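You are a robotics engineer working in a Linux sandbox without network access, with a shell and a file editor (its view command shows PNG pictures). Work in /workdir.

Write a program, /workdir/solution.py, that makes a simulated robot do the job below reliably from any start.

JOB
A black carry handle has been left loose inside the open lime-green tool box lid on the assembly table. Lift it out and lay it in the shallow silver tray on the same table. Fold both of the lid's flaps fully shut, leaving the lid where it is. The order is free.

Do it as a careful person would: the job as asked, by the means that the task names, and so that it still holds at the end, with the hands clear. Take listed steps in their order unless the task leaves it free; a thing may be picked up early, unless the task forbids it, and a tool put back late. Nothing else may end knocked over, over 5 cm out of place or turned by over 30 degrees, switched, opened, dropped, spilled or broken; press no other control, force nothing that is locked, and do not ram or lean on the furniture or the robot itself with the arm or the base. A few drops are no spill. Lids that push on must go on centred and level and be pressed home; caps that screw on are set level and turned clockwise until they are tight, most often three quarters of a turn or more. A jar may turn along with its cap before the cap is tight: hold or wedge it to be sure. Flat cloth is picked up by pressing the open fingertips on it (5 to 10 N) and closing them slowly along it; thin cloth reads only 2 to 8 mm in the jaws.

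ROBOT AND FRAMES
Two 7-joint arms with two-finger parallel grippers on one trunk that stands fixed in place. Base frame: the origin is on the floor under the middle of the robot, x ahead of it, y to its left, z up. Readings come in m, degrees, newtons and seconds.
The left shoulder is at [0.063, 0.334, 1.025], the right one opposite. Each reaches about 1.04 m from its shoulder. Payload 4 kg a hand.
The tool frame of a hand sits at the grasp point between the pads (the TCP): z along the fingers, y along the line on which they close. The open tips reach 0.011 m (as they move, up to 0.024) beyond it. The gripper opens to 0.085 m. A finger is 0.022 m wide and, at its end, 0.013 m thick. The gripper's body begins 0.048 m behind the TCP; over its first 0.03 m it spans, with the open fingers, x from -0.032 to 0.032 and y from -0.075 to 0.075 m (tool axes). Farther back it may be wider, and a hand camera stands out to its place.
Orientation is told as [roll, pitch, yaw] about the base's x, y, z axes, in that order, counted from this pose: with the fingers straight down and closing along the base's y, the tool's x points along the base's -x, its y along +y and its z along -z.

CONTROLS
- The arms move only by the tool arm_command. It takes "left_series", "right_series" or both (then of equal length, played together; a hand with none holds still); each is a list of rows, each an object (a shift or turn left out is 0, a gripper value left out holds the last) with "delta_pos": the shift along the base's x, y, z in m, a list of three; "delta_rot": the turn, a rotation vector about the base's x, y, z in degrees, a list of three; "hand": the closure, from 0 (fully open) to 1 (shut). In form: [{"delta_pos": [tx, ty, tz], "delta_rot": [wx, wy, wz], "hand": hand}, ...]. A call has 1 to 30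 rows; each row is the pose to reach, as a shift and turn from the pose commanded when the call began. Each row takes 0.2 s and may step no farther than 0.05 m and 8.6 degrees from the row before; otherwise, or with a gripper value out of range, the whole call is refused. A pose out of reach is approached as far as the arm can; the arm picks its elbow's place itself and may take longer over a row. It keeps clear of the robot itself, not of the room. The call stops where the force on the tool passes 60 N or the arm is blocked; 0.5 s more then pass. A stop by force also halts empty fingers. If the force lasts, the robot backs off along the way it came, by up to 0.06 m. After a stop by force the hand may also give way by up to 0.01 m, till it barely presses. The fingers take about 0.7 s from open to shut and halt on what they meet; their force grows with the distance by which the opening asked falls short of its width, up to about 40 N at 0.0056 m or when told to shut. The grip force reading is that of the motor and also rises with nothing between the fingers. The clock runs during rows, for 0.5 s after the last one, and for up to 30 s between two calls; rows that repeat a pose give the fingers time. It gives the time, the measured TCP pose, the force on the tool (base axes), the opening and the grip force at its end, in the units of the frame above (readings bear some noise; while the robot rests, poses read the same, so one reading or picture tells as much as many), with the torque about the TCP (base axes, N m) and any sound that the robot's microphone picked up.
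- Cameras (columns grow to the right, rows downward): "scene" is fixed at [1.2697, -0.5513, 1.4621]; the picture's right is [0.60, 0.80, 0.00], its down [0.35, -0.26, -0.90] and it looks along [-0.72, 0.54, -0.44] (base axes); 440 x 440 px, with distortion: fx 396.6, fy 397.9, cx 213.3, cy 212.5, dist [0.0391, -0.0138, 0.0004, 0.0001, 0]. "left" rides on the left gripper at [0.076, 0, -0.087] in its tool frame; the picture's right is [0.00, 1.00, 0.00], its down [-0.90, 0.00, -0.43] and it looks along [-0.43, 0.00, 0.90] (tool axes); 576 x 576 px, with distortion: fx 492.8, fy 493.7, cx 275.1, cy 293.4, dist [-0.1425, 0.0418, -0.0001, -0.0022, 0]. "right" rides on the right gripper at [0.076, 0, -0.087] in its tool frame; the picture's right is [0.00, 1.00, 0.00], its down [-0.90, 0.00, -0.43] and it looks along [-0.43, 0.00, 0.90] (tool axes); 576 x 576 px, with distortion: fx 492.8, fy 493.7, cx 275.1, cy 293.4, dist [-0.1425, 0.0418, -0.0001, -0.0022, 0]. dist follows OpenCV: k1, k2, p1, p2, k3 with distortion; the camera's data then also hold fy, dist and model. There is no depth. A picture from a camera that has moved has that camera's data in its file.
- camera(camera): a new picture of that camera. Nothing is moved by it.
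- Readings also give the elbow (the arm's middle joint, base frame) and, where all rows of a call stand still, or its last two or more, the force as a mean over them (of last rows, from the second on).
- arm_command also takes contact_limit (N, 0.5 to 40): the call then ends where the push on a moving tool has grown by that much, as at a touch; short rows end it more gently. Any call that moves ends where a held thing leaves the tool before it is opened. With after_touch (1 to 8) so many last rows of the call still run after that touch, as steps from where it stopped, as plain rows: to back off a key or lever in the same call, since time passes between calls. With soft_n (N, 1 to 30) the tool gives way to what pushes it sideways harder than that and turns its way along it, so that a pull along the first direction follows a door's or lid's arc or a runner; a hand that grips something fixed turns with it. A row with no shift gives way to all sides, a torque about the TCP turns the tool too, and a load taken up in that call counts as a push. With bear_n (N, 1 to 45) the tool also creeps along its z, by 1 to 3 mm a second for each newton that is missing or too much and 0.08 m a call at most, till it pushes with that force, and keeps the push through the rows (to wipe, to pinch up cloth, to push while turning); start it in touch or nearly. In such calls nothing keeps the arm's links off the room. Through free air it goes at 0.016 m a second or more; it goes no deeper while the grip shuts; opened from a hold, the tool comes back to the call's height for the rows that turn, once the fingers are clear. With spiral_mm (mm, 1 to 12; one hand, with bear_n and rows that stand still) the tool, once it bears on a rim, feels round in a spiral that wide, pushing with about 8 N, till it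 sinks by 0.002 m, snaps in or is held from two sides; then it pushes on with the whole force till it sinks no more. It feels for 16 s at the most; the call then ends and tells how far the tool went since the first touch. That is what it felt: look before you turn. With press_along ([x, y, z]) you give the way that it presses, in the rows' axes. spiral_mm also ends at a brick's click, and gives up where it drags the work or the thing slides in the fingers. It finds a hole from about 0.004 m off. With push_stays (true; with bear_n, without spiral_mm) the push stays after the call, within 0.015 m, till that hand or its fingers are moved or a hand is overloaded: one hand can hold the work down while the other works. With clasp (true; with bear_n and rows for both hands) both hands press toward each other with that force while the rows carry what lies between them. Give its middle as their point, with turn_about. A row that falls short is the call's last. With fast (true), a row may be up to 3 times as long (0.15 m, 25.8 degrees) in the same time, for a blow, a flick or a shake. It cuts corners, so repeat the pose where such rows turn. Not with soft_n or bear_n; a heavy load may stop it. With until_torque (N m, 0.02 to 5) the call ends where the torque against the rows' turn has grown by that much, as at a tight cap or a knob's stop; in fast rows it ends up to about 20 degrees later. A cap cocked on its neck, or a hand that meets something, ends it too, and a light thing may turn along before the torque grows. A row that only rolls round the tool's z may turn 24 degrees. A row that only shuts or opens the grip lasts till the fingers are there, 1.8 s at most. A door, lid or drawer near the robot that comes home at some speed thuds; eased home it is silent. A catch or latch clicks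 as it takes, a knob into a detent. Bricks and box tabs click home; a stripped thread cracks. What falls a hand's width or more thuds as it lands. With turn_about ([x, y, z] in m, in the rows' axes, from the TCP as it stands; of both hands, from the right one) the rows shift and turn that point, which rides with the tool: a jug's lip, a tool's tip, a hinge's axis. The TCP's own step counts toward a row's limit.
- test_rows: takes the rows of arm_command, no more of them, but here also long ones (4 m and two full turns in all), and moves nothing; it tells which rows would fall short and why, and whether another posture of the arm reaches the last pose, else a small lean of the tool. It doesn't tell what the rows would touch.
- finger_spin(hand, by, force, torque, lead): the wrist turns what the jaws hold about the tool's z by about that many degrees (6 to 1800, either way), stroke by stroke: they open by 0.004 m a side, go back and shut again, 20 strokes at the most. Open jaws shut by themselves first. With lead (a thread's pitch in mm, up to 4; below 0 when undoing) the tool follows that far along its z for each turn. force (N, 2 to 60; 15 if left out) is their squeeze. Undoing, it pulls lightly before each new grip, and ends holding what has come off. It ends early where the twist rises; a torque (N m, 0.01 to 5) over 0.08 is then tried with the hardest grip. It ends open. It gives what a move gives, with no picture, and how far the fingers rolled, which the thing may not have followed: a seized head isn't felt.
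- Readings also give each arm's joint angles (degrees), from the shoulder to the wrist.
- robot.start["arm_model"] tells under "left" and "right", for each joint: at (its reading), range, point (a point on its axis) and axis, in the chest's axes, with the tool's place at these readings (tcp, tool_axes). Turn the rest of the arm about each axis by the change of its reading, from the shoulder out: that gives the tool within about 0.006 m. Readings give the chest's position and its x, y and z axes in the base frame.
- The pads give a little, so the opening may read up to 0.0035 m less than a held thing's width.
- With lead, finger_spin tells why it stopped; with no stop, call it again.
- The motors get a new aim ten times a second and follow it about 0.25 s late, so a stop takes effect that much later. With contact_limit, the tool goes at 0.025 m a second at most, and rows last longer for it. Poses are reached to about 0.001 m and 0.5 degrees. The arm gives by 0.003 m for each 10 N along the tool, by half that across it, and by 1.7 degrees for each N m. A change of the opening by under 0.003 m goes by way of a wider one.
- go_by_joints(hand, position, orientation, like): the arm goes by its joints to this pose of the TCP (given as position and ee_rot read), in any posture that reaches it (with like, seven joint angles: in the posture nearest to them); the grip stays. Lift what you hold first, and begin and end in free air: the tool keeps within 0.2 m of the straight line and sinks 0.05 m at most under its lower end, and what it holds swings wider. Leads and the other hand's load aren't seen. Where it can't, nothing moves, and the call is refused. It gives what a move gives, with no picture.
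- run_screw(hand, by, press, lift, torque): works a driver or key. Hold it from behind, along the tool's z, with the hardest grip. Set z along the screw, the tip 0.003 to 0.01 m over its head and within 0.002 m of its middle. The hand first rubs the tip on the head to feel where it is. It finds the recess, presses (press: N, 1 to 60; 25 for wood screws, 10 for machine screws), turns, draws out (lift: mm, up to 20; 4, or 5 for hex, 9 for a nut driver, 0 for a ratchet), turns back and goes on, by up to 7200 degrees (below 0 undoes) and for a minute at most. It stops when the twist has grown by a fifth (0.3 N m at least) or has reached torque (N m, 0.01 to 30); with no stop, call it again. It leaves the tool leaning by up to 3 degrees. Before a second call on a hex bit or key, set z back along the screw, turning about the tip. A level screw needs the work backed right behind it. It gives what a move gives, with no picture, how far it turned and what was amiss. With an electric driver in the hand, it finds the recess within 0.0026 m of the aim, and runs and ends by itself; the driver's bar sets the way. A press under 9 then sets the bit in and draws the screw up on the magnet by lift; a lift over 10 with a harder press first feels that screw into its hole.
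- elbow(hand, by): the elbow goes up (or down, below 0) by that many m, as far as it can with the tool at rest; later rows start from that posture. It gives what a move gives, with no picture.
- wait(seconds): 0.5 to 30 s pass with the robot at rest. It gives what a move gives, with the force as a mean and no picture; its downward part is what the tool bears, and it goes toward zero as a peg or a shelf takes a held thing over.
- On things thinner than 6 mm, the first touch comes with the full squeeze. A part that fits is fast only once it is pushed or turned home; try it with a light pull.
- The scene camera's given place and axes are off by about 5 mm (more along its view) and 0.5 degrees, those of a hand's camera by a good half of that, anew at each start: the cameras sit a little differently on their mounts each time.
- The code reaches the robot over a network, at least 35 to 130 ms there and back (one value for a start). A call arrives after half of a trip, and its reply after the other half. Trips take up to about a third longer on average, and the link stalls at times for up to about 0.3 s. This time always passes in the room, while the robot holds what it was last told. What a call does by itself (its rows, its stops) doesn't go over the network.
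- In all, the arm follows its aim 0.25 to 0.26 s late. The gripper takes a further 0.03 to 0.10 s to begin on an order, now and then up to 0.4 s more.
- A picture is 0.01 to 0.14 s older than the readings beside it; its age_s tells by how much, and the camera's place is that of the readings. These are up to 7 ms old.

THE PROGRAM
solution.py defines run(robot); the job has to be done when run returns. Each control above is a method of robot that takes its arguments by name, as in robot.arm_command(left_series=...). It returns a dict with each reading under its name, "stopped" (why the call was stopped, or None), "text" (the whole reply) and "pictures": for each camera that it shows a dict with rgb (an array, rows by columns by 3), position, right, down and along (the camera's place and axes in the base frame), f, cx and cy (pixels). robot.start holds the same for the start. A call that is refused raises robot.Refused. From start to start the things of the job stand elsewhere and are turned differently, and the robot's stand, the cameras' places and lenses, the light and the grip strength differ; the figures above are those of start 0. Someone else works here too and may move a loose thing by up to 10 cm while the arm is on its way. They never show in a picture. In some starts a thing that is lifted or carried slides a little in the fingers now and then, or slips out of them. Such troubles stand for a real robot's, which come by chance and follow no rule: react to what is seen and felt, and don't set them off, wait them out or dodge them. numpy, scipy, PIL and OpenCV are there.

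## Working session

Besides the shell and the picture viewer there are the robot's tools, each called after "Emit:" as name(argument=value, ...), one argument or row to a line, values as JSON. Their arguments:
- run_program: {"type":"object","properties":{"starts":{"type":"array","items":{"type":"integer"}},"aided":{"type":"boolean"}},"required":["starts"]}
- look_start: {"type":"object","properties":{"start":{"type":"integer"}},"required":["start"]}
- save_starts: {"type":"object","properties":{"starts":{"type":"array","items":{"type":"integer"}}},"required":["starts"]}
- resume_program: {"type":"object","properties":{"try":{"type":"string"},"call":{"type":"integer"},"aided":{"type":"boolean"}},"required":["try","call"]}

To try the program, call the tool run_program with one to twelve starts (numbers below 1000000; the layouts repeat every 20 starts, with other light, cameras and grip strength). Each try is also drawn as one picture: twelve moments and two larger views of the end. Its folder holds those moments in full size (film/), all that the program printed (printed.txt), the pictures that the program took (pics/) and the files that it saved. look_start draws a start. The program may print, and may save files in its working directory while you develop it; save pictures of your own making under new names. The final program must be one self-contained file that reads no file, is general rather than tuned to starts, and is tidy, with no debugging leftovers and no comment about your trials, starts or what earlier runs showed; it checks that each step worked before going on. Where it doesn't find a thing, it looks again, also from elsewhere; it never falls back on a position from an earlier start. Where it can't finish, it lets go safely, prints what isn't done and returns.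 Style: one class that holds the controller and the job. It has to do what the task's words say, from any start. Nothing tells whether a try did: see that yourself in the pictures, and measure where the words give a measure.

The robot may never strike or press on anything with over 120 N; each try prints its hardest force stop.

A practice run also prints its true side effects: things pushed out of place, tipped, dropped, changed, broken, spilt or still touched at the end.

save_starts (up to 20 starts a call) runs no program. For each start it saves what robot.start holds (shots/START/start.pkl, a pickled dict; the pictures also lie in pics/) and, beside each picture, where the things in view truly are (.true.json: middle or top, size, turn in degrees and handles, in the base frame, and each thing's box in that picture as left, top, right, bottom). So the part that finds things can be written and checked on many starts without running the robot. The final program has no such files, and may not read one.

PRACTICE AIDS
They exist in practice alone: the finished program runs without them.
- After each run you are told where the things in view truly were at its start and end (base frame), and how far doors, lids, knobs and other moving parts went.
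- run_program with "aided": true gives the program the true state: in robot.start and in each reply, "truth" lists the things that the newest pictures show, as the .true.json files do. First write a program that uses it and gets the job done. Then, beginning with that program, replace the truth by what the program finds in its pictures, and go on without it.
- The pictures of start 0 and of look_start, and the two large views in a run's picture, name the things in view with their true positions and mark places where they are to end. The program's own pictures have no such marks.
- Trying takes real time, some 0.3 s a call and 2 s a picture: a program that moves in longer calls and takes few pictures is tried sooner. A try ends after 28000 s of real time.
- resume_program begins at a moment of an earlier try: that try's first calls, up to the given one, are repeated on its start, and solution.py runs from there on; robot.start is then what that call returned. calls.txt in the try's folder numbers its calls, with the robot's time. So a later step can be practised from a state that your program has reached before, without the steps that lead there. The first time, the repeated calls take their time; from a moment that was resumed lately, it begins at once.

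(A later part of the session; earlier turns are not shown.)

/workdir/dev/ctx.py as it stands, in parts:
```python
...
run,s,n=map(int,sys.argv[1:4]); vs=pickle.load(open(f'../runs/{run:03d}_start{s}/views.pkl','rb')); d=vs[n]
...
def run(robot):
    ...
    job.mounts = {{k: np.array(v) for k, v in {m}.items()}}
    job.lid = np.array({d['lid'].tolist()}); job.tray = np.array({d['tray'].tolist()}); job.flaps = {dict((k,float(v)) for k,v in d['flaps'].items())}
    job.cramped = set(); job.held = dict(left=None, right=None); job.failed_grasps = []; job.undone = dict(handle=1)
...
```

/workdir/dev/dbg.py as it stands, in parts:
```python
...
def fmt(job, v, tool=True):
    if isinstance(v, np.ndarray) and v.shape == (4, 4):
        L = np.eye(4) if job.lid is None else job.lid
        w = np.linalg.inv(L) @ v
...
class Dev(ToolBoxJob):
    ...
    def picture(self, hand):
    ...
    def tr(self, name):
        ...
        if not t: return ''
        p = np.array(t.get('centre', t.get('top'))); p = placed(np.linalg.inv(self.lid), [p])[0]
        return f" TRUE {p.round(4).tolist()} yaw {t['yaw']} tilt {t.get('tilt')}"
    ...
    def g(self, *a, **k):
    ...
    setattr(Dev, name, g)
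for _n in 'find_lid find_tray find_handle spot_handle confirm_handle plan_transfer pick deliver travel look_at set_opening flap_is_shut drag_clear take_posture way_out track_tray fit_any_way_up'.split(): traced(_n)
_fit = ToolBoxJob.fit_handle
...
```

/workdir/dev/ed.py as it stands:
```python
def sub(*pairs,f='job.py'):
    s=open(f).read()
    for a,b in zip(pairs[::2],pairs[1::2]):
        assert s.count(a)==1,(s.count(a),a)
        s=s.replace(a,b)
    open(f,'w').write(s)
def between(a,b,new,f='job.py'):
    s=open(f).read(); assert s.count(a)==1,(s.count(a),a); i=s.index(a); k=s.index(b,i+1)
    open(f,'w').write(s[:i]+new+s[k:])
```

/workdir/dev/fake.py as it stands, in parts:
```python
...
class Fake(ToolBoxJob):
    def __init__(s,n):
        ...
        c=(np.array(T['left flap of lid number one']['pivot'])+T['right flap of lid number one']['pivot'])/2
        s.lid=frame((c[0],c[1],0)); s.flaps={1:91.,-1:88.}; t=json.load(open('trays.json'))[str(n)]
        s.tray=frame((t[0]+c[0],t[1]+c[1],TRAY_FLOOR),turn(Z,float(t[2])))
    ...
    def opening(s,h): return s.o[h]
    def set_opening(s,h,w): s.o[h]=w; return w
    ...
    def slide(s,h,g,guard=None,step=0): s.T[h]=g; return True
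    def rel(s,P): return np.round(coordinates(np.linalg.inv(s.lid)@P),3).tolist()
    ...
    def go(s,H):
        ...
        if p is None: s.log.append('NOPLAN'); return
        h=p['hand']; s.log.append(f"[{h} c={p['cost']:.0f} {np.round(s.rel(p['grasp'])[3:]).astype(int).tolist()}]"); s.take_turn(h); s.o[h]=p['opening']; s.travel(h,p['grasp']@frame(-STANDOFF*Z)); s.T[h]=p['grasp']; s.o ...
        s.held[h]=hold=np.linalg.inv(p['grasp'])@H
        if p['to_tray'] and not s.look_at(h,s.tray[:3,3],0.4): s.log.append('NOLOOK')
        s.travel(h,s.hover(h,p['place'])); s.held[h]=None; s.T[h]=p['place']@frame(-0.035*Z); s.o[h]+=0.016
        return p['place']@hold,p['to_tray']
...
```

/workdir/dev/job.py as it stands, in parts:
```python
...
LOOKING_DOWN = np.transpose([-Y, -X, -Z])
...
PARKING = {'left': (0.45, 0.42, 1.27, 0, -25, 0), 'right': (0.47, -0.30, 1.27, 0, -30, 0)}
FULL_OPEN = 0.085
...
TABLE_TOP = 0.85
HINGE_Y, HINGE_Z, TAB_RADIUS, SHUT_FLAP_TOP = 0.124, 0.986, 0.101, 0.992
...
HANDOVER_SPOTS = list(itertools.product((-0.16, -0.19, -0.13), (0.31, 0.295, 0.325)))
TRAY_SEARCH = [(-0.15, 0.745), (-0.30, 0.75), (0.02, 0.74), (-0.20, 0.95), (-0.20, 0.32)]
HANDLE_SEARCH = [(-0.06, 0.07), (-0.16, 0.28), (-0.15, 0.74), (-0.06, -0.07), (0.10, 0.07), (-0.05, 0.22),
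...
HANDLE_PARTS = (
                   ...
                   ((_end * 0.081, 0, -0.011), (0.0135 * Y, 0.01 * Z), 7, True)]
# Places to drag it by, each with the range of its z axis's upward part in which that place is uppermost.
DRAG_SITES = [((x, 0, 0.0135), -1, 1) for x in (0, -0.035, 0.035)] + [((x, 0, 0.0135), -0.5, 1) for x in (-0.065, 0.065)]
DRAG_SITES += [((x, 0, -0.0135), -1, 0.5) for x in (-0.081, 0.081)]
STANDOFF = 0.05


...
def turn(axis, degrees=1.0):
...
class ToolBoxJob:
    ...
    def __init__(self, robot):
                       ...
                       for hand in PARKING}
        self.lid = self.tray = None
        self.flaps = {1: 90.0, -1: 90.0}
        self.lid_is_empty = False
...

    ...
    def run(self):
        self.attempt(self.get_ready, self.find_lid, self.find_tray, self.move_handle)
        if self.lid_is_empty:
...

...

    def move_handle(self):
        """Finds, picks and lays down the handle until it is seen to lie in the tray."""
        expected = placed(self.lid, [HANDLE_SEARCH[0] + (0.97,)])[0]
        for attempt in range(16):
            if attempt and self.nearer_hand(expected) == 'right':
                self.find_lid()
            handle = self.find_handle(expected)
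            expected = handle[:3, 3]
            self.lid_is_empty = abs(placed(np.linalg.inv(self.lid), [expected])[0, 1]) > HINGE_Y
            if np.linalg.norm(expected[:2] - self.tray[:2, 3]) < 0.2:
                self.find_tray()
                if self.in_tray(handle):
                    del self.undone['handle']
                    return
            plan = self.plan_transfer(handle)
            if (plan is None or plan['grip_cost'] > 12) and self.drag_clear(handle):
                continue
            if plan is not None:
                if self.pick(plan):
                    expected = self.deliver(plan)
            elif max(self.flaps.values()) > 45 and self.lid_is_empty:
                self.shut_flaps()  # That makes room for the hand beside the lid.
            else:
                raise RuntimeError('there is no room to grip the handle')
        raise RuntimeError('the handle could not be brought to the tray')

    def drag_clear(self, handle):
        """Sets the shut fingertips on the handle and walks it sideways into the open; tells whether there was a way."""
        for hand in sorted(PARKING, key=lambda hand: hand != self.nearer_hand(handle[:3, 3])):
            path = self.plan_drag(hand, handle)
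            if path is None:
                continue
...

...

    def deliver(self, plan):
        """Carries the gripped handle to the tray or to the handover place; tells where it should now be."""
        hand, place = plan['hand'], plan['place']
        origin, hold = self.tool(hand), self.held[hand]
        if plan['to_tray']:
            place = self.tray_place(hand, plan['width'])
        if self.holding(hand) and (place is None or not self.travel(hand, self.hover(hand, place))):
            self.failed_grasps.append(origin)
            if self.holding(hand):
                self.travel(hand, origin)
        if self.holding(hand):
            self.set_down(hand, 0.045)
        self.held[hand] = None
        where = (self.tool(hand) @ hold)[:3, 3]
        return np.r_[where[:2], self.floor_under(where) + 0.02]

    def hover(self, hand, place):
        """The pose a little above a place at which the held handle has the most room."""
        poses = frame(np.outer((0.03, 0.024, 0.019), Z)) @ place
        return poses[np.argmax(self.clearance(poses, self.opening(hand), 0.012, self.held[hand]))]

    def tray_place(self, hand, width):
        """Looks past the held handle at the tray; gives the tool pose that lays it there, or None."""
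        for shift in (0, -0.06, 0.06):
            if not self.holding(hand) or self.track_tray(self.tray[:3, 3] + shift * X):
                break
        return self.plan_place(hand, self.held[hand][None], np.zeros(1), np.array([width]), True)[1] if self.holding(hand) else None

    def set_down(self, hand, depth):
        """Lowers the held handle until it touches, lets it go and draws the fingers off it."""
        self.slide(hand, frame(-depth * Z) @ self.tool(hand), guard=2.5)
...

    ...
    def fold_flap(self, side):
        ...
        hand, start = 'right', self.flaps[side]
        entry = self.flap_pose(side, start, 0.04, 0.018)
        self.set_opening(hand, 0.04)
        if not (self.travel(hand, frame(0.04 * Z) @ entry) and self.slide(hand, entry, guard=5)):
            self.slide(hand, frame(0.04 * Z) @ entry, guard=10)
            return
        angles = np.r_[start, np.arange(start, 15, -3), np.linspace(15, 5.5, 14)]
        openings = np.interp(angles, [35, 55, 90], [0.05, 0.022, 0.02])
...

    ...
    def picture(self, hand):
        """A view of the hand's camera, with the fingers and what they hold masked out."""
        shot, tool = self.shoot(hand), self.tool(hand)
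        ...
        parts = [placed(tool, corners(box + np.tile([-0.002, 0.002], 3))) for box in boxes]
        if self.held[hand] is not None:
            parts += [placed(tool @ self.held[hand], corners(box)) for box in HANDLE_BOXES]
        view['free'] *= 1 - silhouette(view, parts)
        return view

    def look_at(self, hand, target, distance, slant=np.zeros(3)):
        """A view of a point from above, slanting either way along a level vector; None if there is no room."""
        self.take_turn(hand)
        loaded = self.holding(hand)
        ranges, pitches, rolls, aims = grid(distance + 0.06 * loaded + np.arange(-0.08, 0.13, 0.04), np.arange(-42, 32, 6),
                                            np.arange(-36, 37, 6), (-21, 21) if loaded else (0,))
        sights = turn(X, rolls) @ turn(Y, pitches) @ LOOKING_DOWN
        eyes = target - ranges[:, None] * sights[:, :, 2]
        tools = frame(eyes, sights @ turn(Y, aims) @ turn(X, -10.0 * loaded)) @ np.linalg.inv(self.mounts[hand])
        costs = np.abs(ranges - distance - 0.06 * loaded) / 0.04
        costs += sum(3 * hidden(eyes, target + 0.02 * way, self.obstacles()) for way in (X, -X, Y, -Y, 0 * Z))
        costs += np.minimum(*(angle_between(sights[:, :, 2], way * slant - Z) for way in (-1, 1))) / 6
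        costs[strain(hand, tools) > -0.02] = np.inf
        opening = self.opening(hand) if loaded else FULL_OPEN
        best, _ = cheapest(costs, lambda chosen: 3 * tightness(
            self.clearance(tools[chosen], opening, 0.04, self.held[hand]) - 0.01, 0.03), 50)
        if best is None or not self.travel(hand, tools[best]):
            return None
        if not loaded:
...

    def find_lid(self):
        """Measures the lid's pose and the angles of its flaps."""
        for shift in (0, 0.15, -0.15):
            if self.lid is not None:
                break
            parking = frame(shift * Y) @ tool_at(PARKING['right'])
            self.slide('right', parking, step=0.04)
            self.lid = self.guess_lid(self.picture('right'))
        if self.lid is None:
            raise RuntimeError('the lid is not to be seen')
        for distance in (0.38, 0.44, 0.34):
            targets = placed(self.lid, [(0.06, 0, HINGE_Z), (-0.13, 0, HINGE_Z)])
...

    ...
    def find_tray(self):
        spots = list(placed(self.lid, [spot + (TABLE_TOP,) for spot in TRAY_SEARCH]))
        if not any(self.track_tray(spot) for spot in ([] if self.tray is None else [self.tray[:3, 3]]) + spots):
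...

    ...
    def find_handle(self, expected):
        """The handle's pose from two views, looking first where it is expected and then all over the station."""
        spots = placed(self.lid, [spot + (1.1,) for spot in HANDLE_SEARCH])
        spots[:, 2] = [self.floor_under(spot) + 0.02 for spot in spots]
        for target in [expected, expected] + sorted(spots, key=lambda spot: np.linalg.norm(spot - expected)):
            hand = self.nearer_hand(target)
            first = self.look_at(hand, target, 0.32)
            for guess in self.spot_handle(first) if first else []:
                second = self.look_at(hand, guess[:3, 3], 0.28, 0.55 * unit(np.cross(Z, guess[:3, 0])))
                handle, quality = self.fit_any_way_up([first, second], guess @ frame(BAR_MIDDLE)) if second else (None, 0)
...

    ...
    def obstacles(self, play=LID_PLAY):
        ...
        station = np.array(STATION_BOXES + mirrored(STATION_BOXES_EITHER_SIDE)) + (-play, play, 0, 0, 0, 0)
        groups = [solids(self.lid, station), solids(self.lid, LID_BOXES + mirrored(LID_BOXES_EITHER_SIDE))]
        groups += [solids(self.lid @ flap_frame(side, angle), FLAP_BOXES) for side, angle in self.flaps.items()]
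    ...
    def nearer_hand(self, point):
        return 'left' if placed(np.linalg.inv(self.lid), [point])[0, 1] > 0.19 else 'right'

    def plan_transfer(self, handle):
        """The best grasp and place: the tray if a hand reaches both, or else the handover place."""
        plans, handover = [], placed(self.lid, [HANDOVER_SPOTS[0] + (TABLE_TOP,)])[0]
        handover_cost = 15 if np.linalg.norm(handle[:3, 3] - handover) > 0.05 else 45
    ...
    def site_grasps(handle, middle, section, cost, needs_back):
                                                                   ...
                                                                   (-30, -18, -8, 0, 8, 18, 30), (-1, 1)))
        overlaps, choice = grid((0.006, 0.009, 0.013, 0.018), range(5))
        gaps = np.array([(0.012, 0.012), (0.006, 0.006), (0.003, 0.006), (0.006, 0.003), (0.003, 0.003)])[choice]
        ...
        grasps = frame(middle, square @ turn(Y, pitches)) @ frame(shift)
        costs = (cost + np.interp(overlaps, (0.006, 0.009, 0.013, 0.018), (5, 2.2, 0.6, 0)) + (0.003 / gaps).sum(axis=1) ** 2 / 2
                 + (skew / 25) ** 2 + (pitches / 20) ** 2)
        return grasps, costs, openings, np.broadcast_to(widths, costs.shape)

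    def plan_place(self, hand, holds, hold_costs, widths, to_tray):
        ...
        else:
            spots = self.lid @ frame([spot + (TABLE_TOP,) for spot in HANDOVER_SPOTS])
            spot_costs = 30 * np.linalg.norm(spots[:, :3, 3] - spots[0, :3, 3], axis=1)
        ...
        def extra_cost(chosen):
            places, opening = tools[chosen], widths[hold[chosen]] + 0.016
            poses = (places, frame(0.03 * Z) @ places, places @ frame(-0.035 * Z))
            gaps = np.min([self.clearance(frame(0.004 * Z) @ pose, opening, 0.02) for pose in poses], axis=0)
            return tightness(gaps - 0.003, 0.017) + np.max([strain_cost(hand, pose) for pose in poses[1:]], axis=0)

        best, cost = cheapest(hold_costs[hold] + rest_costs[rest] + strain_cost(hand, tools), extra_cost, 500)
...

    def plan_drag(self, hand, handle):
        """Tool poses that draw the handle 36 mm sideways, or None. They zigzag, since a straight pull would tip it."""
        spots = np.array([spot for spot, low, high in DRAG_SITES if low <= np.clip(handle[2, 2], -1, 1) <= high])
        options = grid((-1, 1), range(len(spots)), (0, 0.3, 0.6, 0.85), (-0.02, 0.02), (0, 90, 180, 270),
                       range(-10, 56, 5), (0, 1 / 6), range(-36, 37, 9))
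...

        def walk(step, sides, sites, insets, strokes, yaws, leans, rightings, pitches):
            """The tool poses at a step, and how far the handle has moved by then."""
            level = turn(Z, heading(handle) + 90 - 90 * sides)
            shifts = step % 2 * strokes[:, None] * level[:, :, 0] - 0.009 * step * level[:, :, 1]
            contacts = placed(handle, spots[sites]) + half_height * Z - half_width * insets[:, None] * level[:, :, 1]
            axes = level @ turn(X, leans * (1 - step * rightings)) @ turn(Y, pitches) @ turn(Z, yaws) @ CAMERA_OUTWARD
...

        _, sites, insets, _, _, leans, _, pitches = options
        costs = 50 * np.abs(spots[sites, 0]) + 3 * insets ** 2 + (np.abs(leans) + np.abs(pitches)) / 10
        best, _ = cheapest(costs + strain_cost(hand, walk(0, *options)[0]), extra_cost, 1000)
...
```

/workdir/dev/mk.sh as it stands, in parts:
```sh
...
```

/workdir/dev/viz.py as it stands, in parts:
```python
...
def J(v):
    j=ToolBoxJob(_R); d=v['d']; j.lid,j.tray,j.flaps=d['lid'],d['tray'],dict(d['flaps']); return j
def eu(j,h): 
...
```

```bash
cd /workdir/dev; cat > e43.py <<'EOF'
from ed import *
sub("        self.lid = self.tray = None\n","        self.station = self.lid = self.tray = None\n",
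"self.attempt(self.get_ready, self.find_lid, self.find_tray, self.move_handle)","self.attempt(self.get_ready, self.find_station, self.find_tray, self.move_handle)",
"spots = list(placed(self.lid, [spot + (TABLE_TOP,) for spot in TRAY_SEARCH]))","spots = list(placed(self.station, [spot + (TABLE_TOP,) for spot in TRAY_SEARCH]))",
"spots = placed(self.lid, [spot + (1.1,) for spot in HANDLE_SEARCH])","spots = placed(self.station, [spot + (1.1,) for spot in HANDLE_SEARCH])",
"groups = [solids(self.lid, station),","groups = [solids(self.station, station),",
"return 'left' if placed(np.linalg.inv(self.lid), [point])","return 'left' if placed(np.linalg.inv(self.station), [point])",
"plans, handover = [], placed(self.lid, [HANDOVER","plans, handover = [], placed(self.station, [HANDOVER",
"spots = self.lid @ frame([spot + (TABLE_TOP,) for spot in HANDOVER_SPOTS])","spots = self.station @ frame([spot + (TABLE_TOP,) for spot in HANDOVER_SPOTS])",
"""    def find_lid(self):
        \"\"\"Measures the lid's pose and the angles of its flaps.\"\"\"
        for shift in (0, 0.15, -0.15):
            if self.lid is not None:
                break
            parking = frame(shift * Y) @ tool_at(PARKING['right'])
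            self.slide('right', parking, step=0.04)
            self.lid = self.guess_lid(self.picture('right'))
        if self.lid is None:
            raise RuntimeError('the lid is not to be seen')
""","""    def find_station(self):
        \"\"\"Looks for the lid from high up, and anchors the model of the station to it.\"\"\"
        for shift in (0, 0.15, -0.15):
            self.slide('right', frame(shift * Y) @ tool_at(PARKING['right']), step=0.04)
            self.station = self.lid = self.guess_lid(self.picture('right'))
            if self.lid is not None:
                self.find_lid()
                self.station = self.lid
                return
        raise RuntimeError('the lid is not to be seen')

    def find_lid(self):
        \"\"\"Measures the lid's pose and the angles of its flaps.\"\"\"
""",
# flap approach
"""        entry = self.flap_pose(side, start, 0.04, 0.018)
        self.set_opening(hand, 0.04)
        if not (self.travel(hand, frame(0.04 * Z) @ entry) and self.slide(hand, entry, guard=5)):
            self.slide(hand, frame(0.04 * Z) @ entry, guard=10)
            return
""","""        entry, back = self.flap_pose(side, start, 0.04, 0.018), frame(-0.04 * Z)
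        self.set_opening(hand, 0.04)
        if not self.travel(hand, entry @ back):
            return
        if not self.slide(hand, entry, guard=5):
            self.slide(hand, entry @ back, guard=10)
            return
""",
# no loaded look
"""        if self.held[hand] is not None:
            parts += [placed(tool @ self.held[hand], corners(box)) for box in HANDLE_BOXES]
""","",
"with the fingers and what they hold masked out","with the fingers masked out",
"""            hand = self.nearer_hand(target)
            first = self.look_at(hand, target, 0.32)
""","""            first = self.look_at(self.nearer_hand(target), target, 0.32)
""",
"second = self.look_at(hand, guess[:3, 3], 0.28, 0.55 * unit(np.cross(Z, guess[:3, 0])))",
"middle, across = guess[:3, 3], unit(np.cross(Z, guess[:3, 0]))\n                second = self.look_at(self.nearer_hand(middle), middle, 0.28, 0.55 * across)",
# deeper grips
"overlaps, choice = grid((0.006, 0.009, 0.013, 0.018), range(5))","overlaps, choice = grid(GRIP_DEPTHS, range(5))",
"""        costs = (cost + np.interp(overlaps, (0.006, 0.009, 0.013, 0.018), (5, 2.2, 0.6, 0)) + (0.003 / gaps).sum(axis=1) ** 2 / 2
                 + (skew / 25) ** 2 + (pitches / 20) ** 2)
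""","""        costs = cost + np.interp(overlaps, GRIP_DEPTHS, DEPTH_COSTS) + np.where(needs_back & (overlaps > 0.02), np.inf, 0)
        costs = costs + (0.003 / gaps).sum(axis=1) ** 2 / 2 + (skew / 25) ** 2 + (pitches / 20) ** 2
""",
"# Places to drag it by,","""# How far the fingertips may reach over it. The deeper, the farther it can slide without falling.
GRIP_DEPTHS, DEPTH_COSTS = (0.006, 0.009, 0.013, 0.018, 0.022, 0.027, 0.033), (10, 7.2, 5.2, 3.2, 1.8, 0.7, 0)
# Places to drag it by,""",
"""            poses = (places, frame(0.03 * Z) @ places, places @ frame(-0.035 * Z))
            gaps = np.min([self.clearance(frame(0.004 * Z) @ pose, opening, 0.02) for pose in poses], axis=0)
            return tightness(gaps - 0.003, 0.017) + np.max([strain_cost(hand, pose) for pose in poses[1:]], axis=0)
""","""            poses = (frame(0.014 * Z) @ places, frame(0.034 * Z) @ places, places @ frame(-0.035 * Z))
            gaps = np.min([self.clearance(pose, opening, 0.02) for pose in poses], axis=0)
            return (tightness(self.clearance(places, opening, 0.006), 0.006) + tightness(gaps - 0.003, 0.017)
                    + np.max([strain_cost(hand, pose) for pose in poses[1:]], axis=0))
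""")
between("    def look_at(","    def find_station","""    def look_at(self, hand, target, distance, slant=np.zeros(3)):
        \"\"\"A view of a point from above, slanting either way along a level vector; None if there is no room.\"\"\"
        self.take_turn(hand)
        ranges, pitches, rolls = grid(distance + np.arange(-0.08, 0.13, 0.04), np.arange(-42, 32, 6), np.arange(-36, 37, 6))
        sights = turn(X, rolls) @ turn(Y, pitches) @ LOOKING_DOWN
        eyes = target - ranges[:, None] * sights[:, :, 2]
        tools = frame(eyes, sights) @ np.linalg.inv(self.mounts[hand])
        costs = np.abs(ranges - distance) / 0.04
        costs += sum(3 * hidden(eyes, target + 0.02 * way, self.obstacles()) for way in (X, -X, Y, -Y, 0 * Z))
        costs += np.minimum(*(angle_between(sights[:, :, 2], way * slant - Z) for way in (-1, 1))) / 6
        costs[strain(hand, tools) > -0.02] = np.inf
        best, _ = cheapest(costs, lambda chosen: 3 * tightness(self.clearance(tools[chosen], FULL_OPEN, 0.04) - 0.01, 0.03), 50)
        if best is None or not self.travel(hand, tools[best]):
            return None
        self.set_opening(hand, FULL_OPEN)
        return self.picture(hand)

""")
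between("    def deliver(","    def set_down","""    def deliver(self, plan):
        \"\"\"Carries the gripped handle to the tray or to the handover place; tells where it should now be.\"\"\"
        hand = plan['hand']
        origin, hold = self.tool(hand), self.held[hand]
        self.ease_out(hand)
        if self.holding(hand) and not self.travel(hand, self.hover(hand, plan['place'])) and self.holding(hand):
            self.failed_grasps.append(origin)
            self.travel(hand, self.hover(hand, origin))
        if self.holding(hand):
            self.set_down(hand, 0.06)
        self.held[hand] = None
        where = (self.tool(hand) @ hold)[:3, 3]
        return np.r_[where[:2], self.floor_under(where) + 0.02]

    def ease_out(self, hand):
        \"\"\"Raises the gripped handle a little, turning and shifting it away from whatever it could catch on.\"\"\"
        tool, hold, shifts = self.tool(hand), self.held[hand], np.arange(-0.012, 0.013, 0.004)
        middle = (tool @ hold)[:3, 3]
        x, y, yaws = grid(shifts, shifts, range(-24, 25, 4))
        stages = [frame(middle + share * np.c_[x, y, 0 * x] + rise * Z, turn(Z, share * yaws)) @ frame(-middle) @ tool
                  for share, rise in ((0.5, 0.006), (1, 0.012), (1, 0.03), (1, 0.05))]
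        costs = sum((1 - self.clearance(poses, self.opening(hand), 0.012, hold) / 0.012) ** 2 for poses in stages)
        self.slide(hand, stages[1][np.argmin(costs + 8 * np.hypot(x, y) + np.abs(yaws) / 120)], guard=7)

    def hover(self, hand, place):
        \"\"\"The pose a little above a place at which the held handle has the most room.\"\"\"
        poses = frame(np.outer((0.045, 0.03, 0.024, 0.019), Z)) @ place
        return poses[np.argmax(self.clearance(poses, self.opening(hand), 0.012, self.held[hand]))]

""")
between("    def move_handle(","    def drag_clear","""    def move_handle(self):
        \"\"\"Finds, picks and lays down the handle until it is seen to lie in the tray.\"\"\"
        expected = placed(self.lid, [HANDLE_SEARCH[0] + (0.97,)])[0]
        for attempt in range(16):
            if attempt and self.nearer_hand(expected) == 'right':
                self.find_lid()
            elif attempt:
                self.find_tray()
            handle = self.find_handle(expected)
            expected = handle[:3, 3]
            self.lid_is_empty = abs(placed(np.linalg.inv(self.lid), [expected])[0, 1]) > HINGE_Y
            if self.in_tray(handle):
                del self.undone['handle']
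                return
            plan = self.plan_transfer(handle)
            if (plan is None or plan['grip_cost'] > 14) and self.drag_clear(handle):
                continue
            if plan is not None:
                if self.pick(plan):
                    self.lid_is_empty = True
                    expected = self.deliver(plan)
            elif max(self.flaps.values()) > 45 and self.lid_is_empty:
                self.shut_flaps()  # That makes room for the hand beside the lid.
            else:
                raise RuntimeError('there is no room to grip the handle')
        raise RuntimeError('the handle could not be brought to the tray')

""")
sub("s.lid=frame((c[0],c[1],0));","s.station=s.lid=frame((c[0],c[1],0));",
"        if p['to_tray'] and not s.look_at(h,s.tray[:3,3],0.4): s.log.append('NOLOOK')\n","        s.ease_out(h); s.log.append('ease'+str(np.round(coordinates(s.T[h])-coordinates(p['grasp']),3).tolist())+' place'+str(s.rel(p['place'])))\n",
"""s.log.append(f"[{h} c={p['cost']:.0f} ""","""s.log.append(f"[{h} c={p['cost']:.0f} g={p['grip_cost']:.1f} {s.rel(p['grasp'])[:3]} """,f='fake.py')
sub("j.lid,j.tray,j.flaps=d['lid'],d['tray'],dict(d['flaps']); return j","j.lid,j.tray,j.flaps=d['lid'],d['tray'],dict(d['flaps']); j.station=j.lid; return j",f='viz.py')
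sub("job.lid = np.array(","job.station = job.lid = np.array(",f='ctx.py')
sub("L = np.eye(4) if job.lid is None else job.lid","L = np.eye(4) if job.station is None else job.station","placed(np.linalg.inv(self.lid), [p])[0]","placed(np.linalg.inv(self.station), [p])[0]",f='dbg.py')
EOF
python3 e43.py && (python3 fake.py 0 11 12 & python3 fake.py 14 16 3; wait)
```

```text
14 [ 0.75 -0.28] 24/0/0s 14/0/0s [right c=22 g=6.7 [-0.062, 0.071, 0.992] [0, 0, 20]] 16/0/0s ease[0.0, -0.004, 0.012, 0.0, 0.0, 0.0] place[-0.16, 0.307, 0.893, 0.0, 0.0, 20.0] 67/3/3s 54/0/0s 46/0/0s 11/0/0s [left c=0 g=0.1 [-0.16, 0.31, 0.884] [0, 0, 0]] 20/0/0s ease[0.0, 0.0, 0.012, 0.0, 0.0, 0.0] place[-0.132, 0.793, 0.888, 31.0, 0.0, -0.0] 107/2/2s 30/0/0s 20/0/0s 31/0/0s 34/0/0s 34/0/1s
0 [ 0.7  -0.28] 21/0/0s 14/0/0s [right c=21 g=5.9 [-0.062, 0.07, 0.993] [0, 0, 16]] 18/0/0s ease[0.0, -0.004, 0.012, 0.0, 0.0, 0.0] place[-0.16, 0.306, 0.894, 0.0, 0.0, 16.0] 67/3/3s 51/0/0s 45/0/0s 11/0/0s [left c=9 g=4.5 [-0.13, 0.308, 0.889] [0, 0, 20]] 15/0/0s ease[0.0, 0.0, 0.012, 0.0, 0.0, 0.0] place[-0.058, 0.836, 0.894, -23.847, -10.677, 22.739] 104/0/7s 35/0/0s 14/0/0s 30/0/0s 31/0/0s 34/0/1s
11 [ 0.75 -0.23] 27/0/0s 14/0/0s [right c=22 g=6.9 [-0.062, 0.071, 0.992] [0, 0, 20]] 16/0/0s ease[0.0, -0.004, 0.012, 0.0, 0.0, 0.0] place[-0.16, 0.307, 0.893, 0.0, 0.0, 20.0] 67/3/2s 60/0/1s 42/0/0s 11/0/0s [left c=1 g=1.1 [-0.161, 0.309, 0.888] [0, -8, 8]] 12/0/0s ease[0.0, -0.004, 0.012, 0.0, 0.0, 0.0] place[-0.015, 0.814, 0.892, -5.009, -8.665, 7.274] 116/0/10s 17/0/0s 14/0/0s 38/0/0s 37/0/0s 34/0/1s
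16 [ 0.7  -0.33] 19/0/0s 14/0/0s [right c=21 g=5.9 [-0.062, 0.07, 0.993] [0, 0, 16]] 18/0/0s ease[0.0, -0.004, 0.012, 0.0, 0.0, 0.0] place[-0.16, 0.306, 0.894, 0.0, 0.0, 16.0] 67/3/4s 48/0/0s 50/0/0s 11/0/0s [left c=16 g=2.3 [-0.16, 0.308, 0.89] [0, 0, 16]] 15/0/1s ease[0.0, 0.0, 0.012, 0.0, 0.0, 0.0] place[-0.033, 0.866, 0.896, -6.18, -3.701, 30.8] 106/6/8s 24/3/1s 11/0/0s 32/0/1s 28/0/1s 34/0/1s
3 [ 0.75 -0.33] 23/0/0s 14/0/0s [right c=22 g=6.8 [-0.062, 0.071, 0.992] [0, 0, 20]] 16/0/0s ease[0.0, -0.004, 0.012, 0.0, 0.0, 0.0] place[-0.16, 0.307, 0.893, 0.0, 0.0, 20.0] 61/1/2s 50/0/0s 51/0/0s 11/0/0s [left c=13 g=2.6 [-0.131, 0.309, 0.888] [0, -8, 8]] 13/0/0s ease[0.0, 0.0, 0.012, 0.0, 0.0, 0.0] place[0.054, 0.824, 0.894, -37.191, -20.358, 13.522] 126/6/4s 23/0/0s 17/0/0s 38/0/0s 32/0/0s 34/0/1s
12 [ 0.7  -0.33] 19/0/0s 14/0/0s [right c=21 g=5.9 [-0.062, 0.07, 0.993] [0, 0, 16]] 18/0/0s ease[0.0, -0.004, 0.012, 0.0, 0.0, 0.0] place[-0.16, 0.306, 0.894, 0.0, 0.0, 16.0] 67/3/5s 48/0/0s 50/0/0s 11/0/0s [left c=0 g=0.1 [-0.16, 0.31, 0.884] [0, 0, 0]] 20/0/1s ease[0.0, 0.0, 0.012, 0.0, 0.0, 0.0] place[-0.318, 0.759, 0.888, -17.0, 0.0, 0.0] 98/3/3s 23/0/0s 14/0/0s 28/0/0s 28/0/0s 34/0/1s
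```

```bash
cd /workdir/dev; cat > t43.py <<'EOF'
from t24 import *
import t23
def overlap(p):
    w=np.linalg.inv(p['grasp'])@p['handle']; 
    pts=placed(w,np.vstack([np.linspace(a,b,30) for part in HANDLE_PARTS for a in part for b in part])); pts=pts[np.abs(pts[:,0])<0.011]
    return fingertip(p['width'])-pts[:,2].min(), placed(np.linalg.inv(w),[(0,0,0.015)])[0,0]
def one(k):
    rng=np.random.default_rng(k); j=Fake(int(rng.integers(20))); box=eval(sys.argv[2])
    H=t23.pose(j,rng,box,float(sys.argv[3]))[0]
    j.confirm_handle=lambda h,H:H; t=time.time(); r=''
    for it in range(3):
        w=np.linalg.inv(j.lid)@H
        r+='%.3f %.3f %.3f '%tuple(w[:3,3])+str(Rotation.from_matrix(w[:3,:3]).as_euler('xyz',degrees=True).round().astype(int).tolist()[::2])
        p=j.plan_transfer(H)
        if p is None: r+=' NOPLAN'
        else: r+=' g=%.0f ov=%.3f x=%.2f'%(p['grip_cost'],*overlap(p))
        if p is None or p['grip_cost']>float(sys.argv[4]):
            h=j.nearer_hand(H[:3,3]); d=j.plan_drag(h,H)
            if d is None: r+=' NOdrag'; break
            a=(d[-1,:3,3]-d[0,:3,3])@H[:3,:3]; n=len(d)-1; across=unit(np.cross(Z,H[:3,0])); H=frame(across*np.sign((d[-1,:3,3]-d[0,:3,3])@across)*0.009*n)@H; r+=' | drag '
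        else: break
    return r+' k%d %.0fs'%(k,time.time()-t)
if __name__=='__main__':
    with Pool() as p: R=p.map(one,eval(sys.argv[1]),1)
    print('\n'.join(sorted(R,key=lambda r:(r.split()[3],float(r.split()[1])))))
EOF
python3 t43.py "range(48)" "(-0.1,0.0,-0.11,0.11)" 15 14
```

```text
-0.055 -0.081 0.963 [-90, -3] g=8 ov=0.013 x=-0.00 k1 8s
-0.043 -0.078 0.963 [-90, -5] g=10 ov=0.013 x=-0.00 k15 8s
-0.068 0.066 0.963 [-90, 0] g=11 ov=0.010 x=0.00 k5 7s
-0.046 0.070 0.963 [-90, -4] g=17 ov=0.012 x=0.03 NOdrag k4 20s
-0.079 0.072 0.963 [-90, -11] g=13 ov=0.011 x=0.03 k10 9s
-0.078 0.073 0.963 [-90, 4] g=17 ov=0.009 x=-0.03 NOdrag k38 27s
-0.056 0.079 0.963 [-90, 6] g=17 ov=0.013 x=0.08 NOdrag k42 35s
-0.070 0.082 0.963 [-90, 10] g=15 ov=0.016 x=-0.08 NOdrag k7 28s
-0.057 -0.090 0.970 [0, 3] g=20 ov=0.016 x=0.03 | drag -0.059 -0.054 0.970 [0, 3] g=12 ov=0.004 x=0.00 k30 17s
-0.042 -0.088 0.970 [0, -10] g=13 ov=0.017 x=-0.03 k35 5s
-0.070 -0.081 0.970 [0, 7] g=11 ov=0.020 x=0.03 k33 5s
-0.066 -0.071 0.970 [0, 1] g=6 ov=0.026 x=-0.00 k28 5s
-0.049 -0.071 0.970 [0, 8] g=7 ov=0.026 x=-0.00 k47 5s
-0.060 -0.069 0.970 [0, 7] g=6 ov=0.025 x=-0.00 k25 3s
-0.068 -0.068 0.970 [0, 3] g=6 ov=0.025 x=0.00 k9 4s
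-0.068 -0.064 0.970 [0, 8] g=8 ov=0.025 x=-0.03 k40 5s
-0.043 -0.058 0.970 [0, 5] g=14 ov=0.004 x=-0.00 k17 3s
-0.058 -0.054 0.970 [0, 3] g=12 ov=0.004 x=-0.00 k8 2s
-0.045 -0.011 0.976 [0, -1] g=7 ov=0.011 x=-0.00 k46 4s
-0.046 -0.008 0.976 [0, -4] g=14 ov=0.027 x=0.00 NOdrag k19 22s
-0.040 -0.006 0.976 [0, -3] g=14 ov=0.027 x=0.00 NOdrag k34 16s
-0.049 0.004 0.976 [0, -7] g=8 ov=0.009 x=-0.00 k29 3s
-0.058 0.056 0.970 [0, 4] g=12 ov=0.004 x=0.00 k31 3s
-0.076 0.066 0.970 [0, 2] g=5 ov=0.028 x=0.00 k3 5s
-0.065 0.074 0.970 [0, -8] g=7 ov=0.024 x=-0.00 k41 3s
-0.046 0.077 0.970 [0, 13] g=8 ov=0.026 x=-0.03 k23 5s
-0.046 0.077 0.970 [0, -13] g=8 ov=0.026 x=0.03 k43 4s
-0.084 0.079 0.970 [0, -5] g=9 ov=0.020 x=0.00 k44 3s
-0.082 0.080 0.970 [0, 1] g=9 ov=0.020 x=0.00 k0 5s
-0.060 0.087 0.970 [0, -3] g=13 ov=0.018 x=0.00 k36 5s
-0.053 0.089 0.970 [0, 6] g=15 ov=0.018 x=-0.03 NOdrag k11 21s
-0.057 -0.089 0.970 [180, -5] g=11 ov=0.017 x=-0.08 k16 11s
-0.046 -0.086 0.970 [180, -2] g=9 ov=0.022 x=-0.08 k12 9s
-0.052 -0.083 0.970 [180, -6] g=25 ov=0.024 x=-0.08 NOdrag k18 29s
-0.069 -0.083 0.970 [180, -5] g=24 ov=0.008 x=-0.08 NOdrag k27 31s
-0.046 -0.080 0.970 [180, -6] g=14 ov=0.021 x=-0.08 k39 10s
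-0.045 -0.071 0.970 [180, 0] g=9 ov=0.022 x=-0.08 k26 11s
-0.088 -0.061 0.970 [180, 2] g=10 ov=0.035 x=0.08 k13 10s
-0.049 -0.060 0.970 [180, 5] g=10 ov=0.035 x=-0.08 k14 6s
-0.049 0.061 0.970 [180, 3] g=9 ov=0.035 x=-0.08 k45 11s
-0.081 0.063 0.970 [180, -9] g=16 ov=0.024 x=-0.08 NOdrag k21 20s
-0.080 -0.091 0.963 [90, 5] g=13 ov=0.015 x=0.08 k22 10s
-0.054 -0.083 0.963 [90, 1] g=16 ov=0.011 x=-0.08 NOdrag k20 33s
-0.062 -0.071 0.963 [90, -2] g=18 ov=0.009 x=0.00 NOdrag k24 31s
-0.061 -0.069 0.963 [90, 0] g=14 ov=0.011 x=-0.00 NOdrag k2 31s
-0.043 0.059 0.963 [90, 1] g=12 ov=0.015 x=-0.08 k37 5s
-0.071 0.068 0.963 [90, -7] g=12 ov=0.015 x=0.08 k32 10s
-0.058 0.085 0.963 [90, 1] g=7 ov=0.013 x=-0.00 k6 7s
```

```bash
cd /workdir/dev; cat > e44.py <<'EOF'
from ed import *
sub("""            if (plan is None or plan['grip_cost'] > 14) and self.drag_clear(handle):
""","""            if (plan is None or plan['grip_cost'] > 10) and self.drag_clear(handle, 3 if plan else -np.inf):
""",
"""    def drag_clear(self, handle):
        \"\"\"Sets the shut fingertips on the handle and walks it sideways into the open; tells whether there was a way.\"\"\"
        for hand in sorted(PARKING, key=lambda hand: hand != self.nearer_hand(handle[:3, 3])):
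            path = self.plan_drag(hand, handle)
""","""    def drag_clear(self, handle, least_gain):
        \"\"\"Walks the handle sideways under the shut fingertips, to where it can be gripped better; tells whether it tried.\"\"\"
        hands = sorted(PARKING, key=lambda hand: hand != self.nearer_hand(handle[:3, 3]))
        gains = self.drag_gains(hands[0], handle)
        for hand in hands:
            path = self.plan_drag(hand, handle, np.where(gains > least_gain, gains.max() - gains, np.inf))
""",
"""    def plan_drag(self, hand, handle):
        \"\"\"Tool poses that draw the handle 36 mm sideways, or None. They zigzag, since a straight pull would tip it.\"\"\"
""","""    def drag_gains(self, hand, handle):
        \"\"\"For each distance of a drag, by how much it would make the best grasp cheaper; far below zero if it is blocked.\"\"\"
        poses = frame(np.outer((0, *DRAG_DISTANCES), unit(np.cross(Z, handle[:3, 0])))) @ handle
        blocked = least_gap(solids(frame(0.01 * Z) @ poses[1:], HANDLE_BOXES), self.obstacles(0), 0.006) <= 0
        costs = [100 if skip else self.plan_grasps(hand, pose)[1].min(initial=30) for pose, skip in zip(poses, (False, *blocked))]
        return costs[0] - np.array(costs[1:]) + 50 * np.abs(DRAG_DISTANCES) - 1.5

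    def plan_drag(self, hand, handle, distance_costs):
        \"\"\"Tool poses that draw the handle sideways, or None. They zigzag, since a straight pull would tip it.\"\"\"
""",
"options = grid((-1, 1), range(len(spots)),","options = grid(np.nonzero(distance_costs < 30)[0], range(len(spots)),",
"        def walk(step, sides, sites,","        def walk(step, ways, sites,",
"""            level = turn(Z, heading(handle) + 90 - 90 * sides)
            shifts = step % 2 * strokes[:, None] * level[:, :, 0] - 0.009 * step * level[:, :, 1]
""","""            distances = DRAG_DISTANCES[ways]
            level = turn(Z, heading(handle) + 90 + 90 * np.sign(distances))
            shifts = step % 2 * strokes[:, None] * level[:, :, 0] - step / 4 * np.abs(distances)[:, None] * level[:, :, 1]
""",
"""        _, sites, insets, _, _, leans, _, pitches = options
        costs = 50 *""","""        ways, sites, insets, _, _, leans, _, pitches = options
        costs = distance_costs[ways] + 50 *""",
"STANDOFF = 0.05\n","DRAG_DISTANCES = np.array([-0.036, -0.024, -0.014, 0.014, 0.024, 0.036])\nSTANDOFF = 0.05\n")
sub("h=j.nearer_hand(H[:3,3]); d=j.plan_drag(h,H)","h=j.nearer_hand(H[:3,3]); g=j.drag_gains(h,H); d=j.plan_drag(h,H,np.where(g>(3 if p else -np.inf),g.max()-g,np.inf))",
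"H=frame(across*np.sign((d[-1,:3,3]-d[0,:3,3])@across)*0.009*n)@H","q=(d[-1,:3,3]-d[0,:3,3])@across; H=frame(across*DRAG_DISTANCES[np.argmin(abs(DRAG_DISTANCES-q))])@H",f='t43.py')
EOF
python3 e44.py; python3 t43.py "[5,4,10,38,42,7,30,35,33,17,8,19,31,36,11,16,18,27,39,21,22,20,24,2,37,32]" "(-0.1,0.0,-0.11,0.11)" 15 10
```

```text
-0.068 0.066 0.963 [-90, 0] g=11 ov=0.010 x=0.00 NOdrag k5 22s
-0.046 0.070 0.963 [-90, -4] g=17 ov=0.012 x=0.03 NOdrag k4 15s
-0.079 0.072 0.963 [-90, -11] g=13 ov=0.011 x=0.03 NOdrag k10 14s
-0.078 0.073 0.963 [-90, 4] g=17 ov=0.009 x=-0.03 NOdrag k38 14s
-0.056 0.079 0.963 [-90, 6] g=17 ov=0.013 x=0.08 NOdrag k42 18s
-0.070 0.082 0.963 [-90, 10] g=15 ov=0.016 x=-0.08 NOdrag k7 10s
-0.057 -0.090 0.970 [0, 3] g=20 ov=0.016 x=0.03 | drag -0.058 -0.066 0.970 [0, 3] g=7 ov=0.030 x=-0.00 k30 16s
-0.042 -0.088 0.970 [0, -10] g=13 ov=0.017 x=-0.03 | drag -0.040 -0.074 0.970 [0, -10] g=8 ov=0.023 x=0.00 k35 19s
-0.070 -0.081 0.970 [0, 7] g=11 ov=0.020 x=0.03 NOdrag k33 8s
-0.043 -0.058 0.970 [0, 5] g=14 ov=0.004 x=-0.00 | drag -0.042 -0.072 0.970 [0, 5] g=7 ov=0.023 x=0.00 k17 11s
-0.058 -0.054 0.970 [0, 3] g=12 ov=0.004 x=-0.00 | drag -0.057 -0.068 0.970 [0, 3] g=6 ov=0.025 x=0.00 k8 13s
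-0.046 -0.008 0.976 [0, -4] g=14 ov=0.027 x=0.00 NOdrag k19 6s
-0.058 0.056 0.970 [0, 4] g=12 ov=0.004 x=0.00 | drag -0.058 0.070 0.970 [0, 4] g=5 ov=0.026 x=0.00 k31 16s
-0.060 0.087 0.970 [0, -3] g=13 ov=0.018 x=0.00 | drag -0.061 0.073 0.970 [0, -3] g=6 ov=0.026 x=-0.00 k36 16s
-0.053 0.089 0.970 [0, 6] g=15 ov=0.018 x=-0.03 | drag -0.051 0.065 0.970 [0, 6] g=7 ov=0.025 x=0.03 k11 13s
-0.057 -0.089 0.970 [180, -5] g=11 ov=0.017 x=-0.08 NOdrag k16 20s
-0.052 -0.083 0.970 [180, -6] g=25 ov=0.024 x=-0.08 NOdrag k18 23s
-0.069 -0.083 0.970 [180, -5] g=24 ov=0.008 x=-0.08 NOdrag k27 25s
-0.046 -0.080 0.970 [180, -6] g=14 ov=0.021 x=-0.08 NOdrag k39 25s
-0.081 0.063 0.970 [180, -9] g=16 ov=0.024 x=-0.08 | drag -0.077 0.086 0.970 [180, -9] g=11 ov=0.059 x=0.08 NOdrag k21 39s
-0.080 -0.091 0.963 [90, 5] g=13 ov=0.015 x=0.08 NOdrag k22 22s
-0.054 -0.083 0.963 [90, 1] g=16 ov=0.011 x=-0.08 | drag -0.054 -0.059 0.963 [90, 1] g=8 ov=0.013 x=-0.00 k20 27s
-0.062 -0.071 0.963 [90, -2] g=18 ov=0.009 x=0.00 NOdrag k24 20s
-0.061 -0.069 0.963 [90, 0] g=14 ov=0.011 x=-0.00 NOdrag k2 22s
-0.043 0.059 0.963 [90, 1] g=12 ov=0.015 x=-0.08 | drag -0.044 0.083 0.963 [90, 1] g=7 ov=0.018 x=-0.00 k37 26s
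-0.071 0.068 0.963 [90, -7] g=12 ov=0.015 x=0.08 | drag -0.070 0.082 0.963 [90, -7] g=8 ov=0.013 x=0.00 k32 26s
```

```bash
cd /workdir/dev; cp job.py job_043.py; sed -i "s/flap_is_shut drag_clear take_posture/flap_is_shut drag_clear drag_gains take_posture/" dbg.py; ./mk.sh
```

```text
(no output)
```

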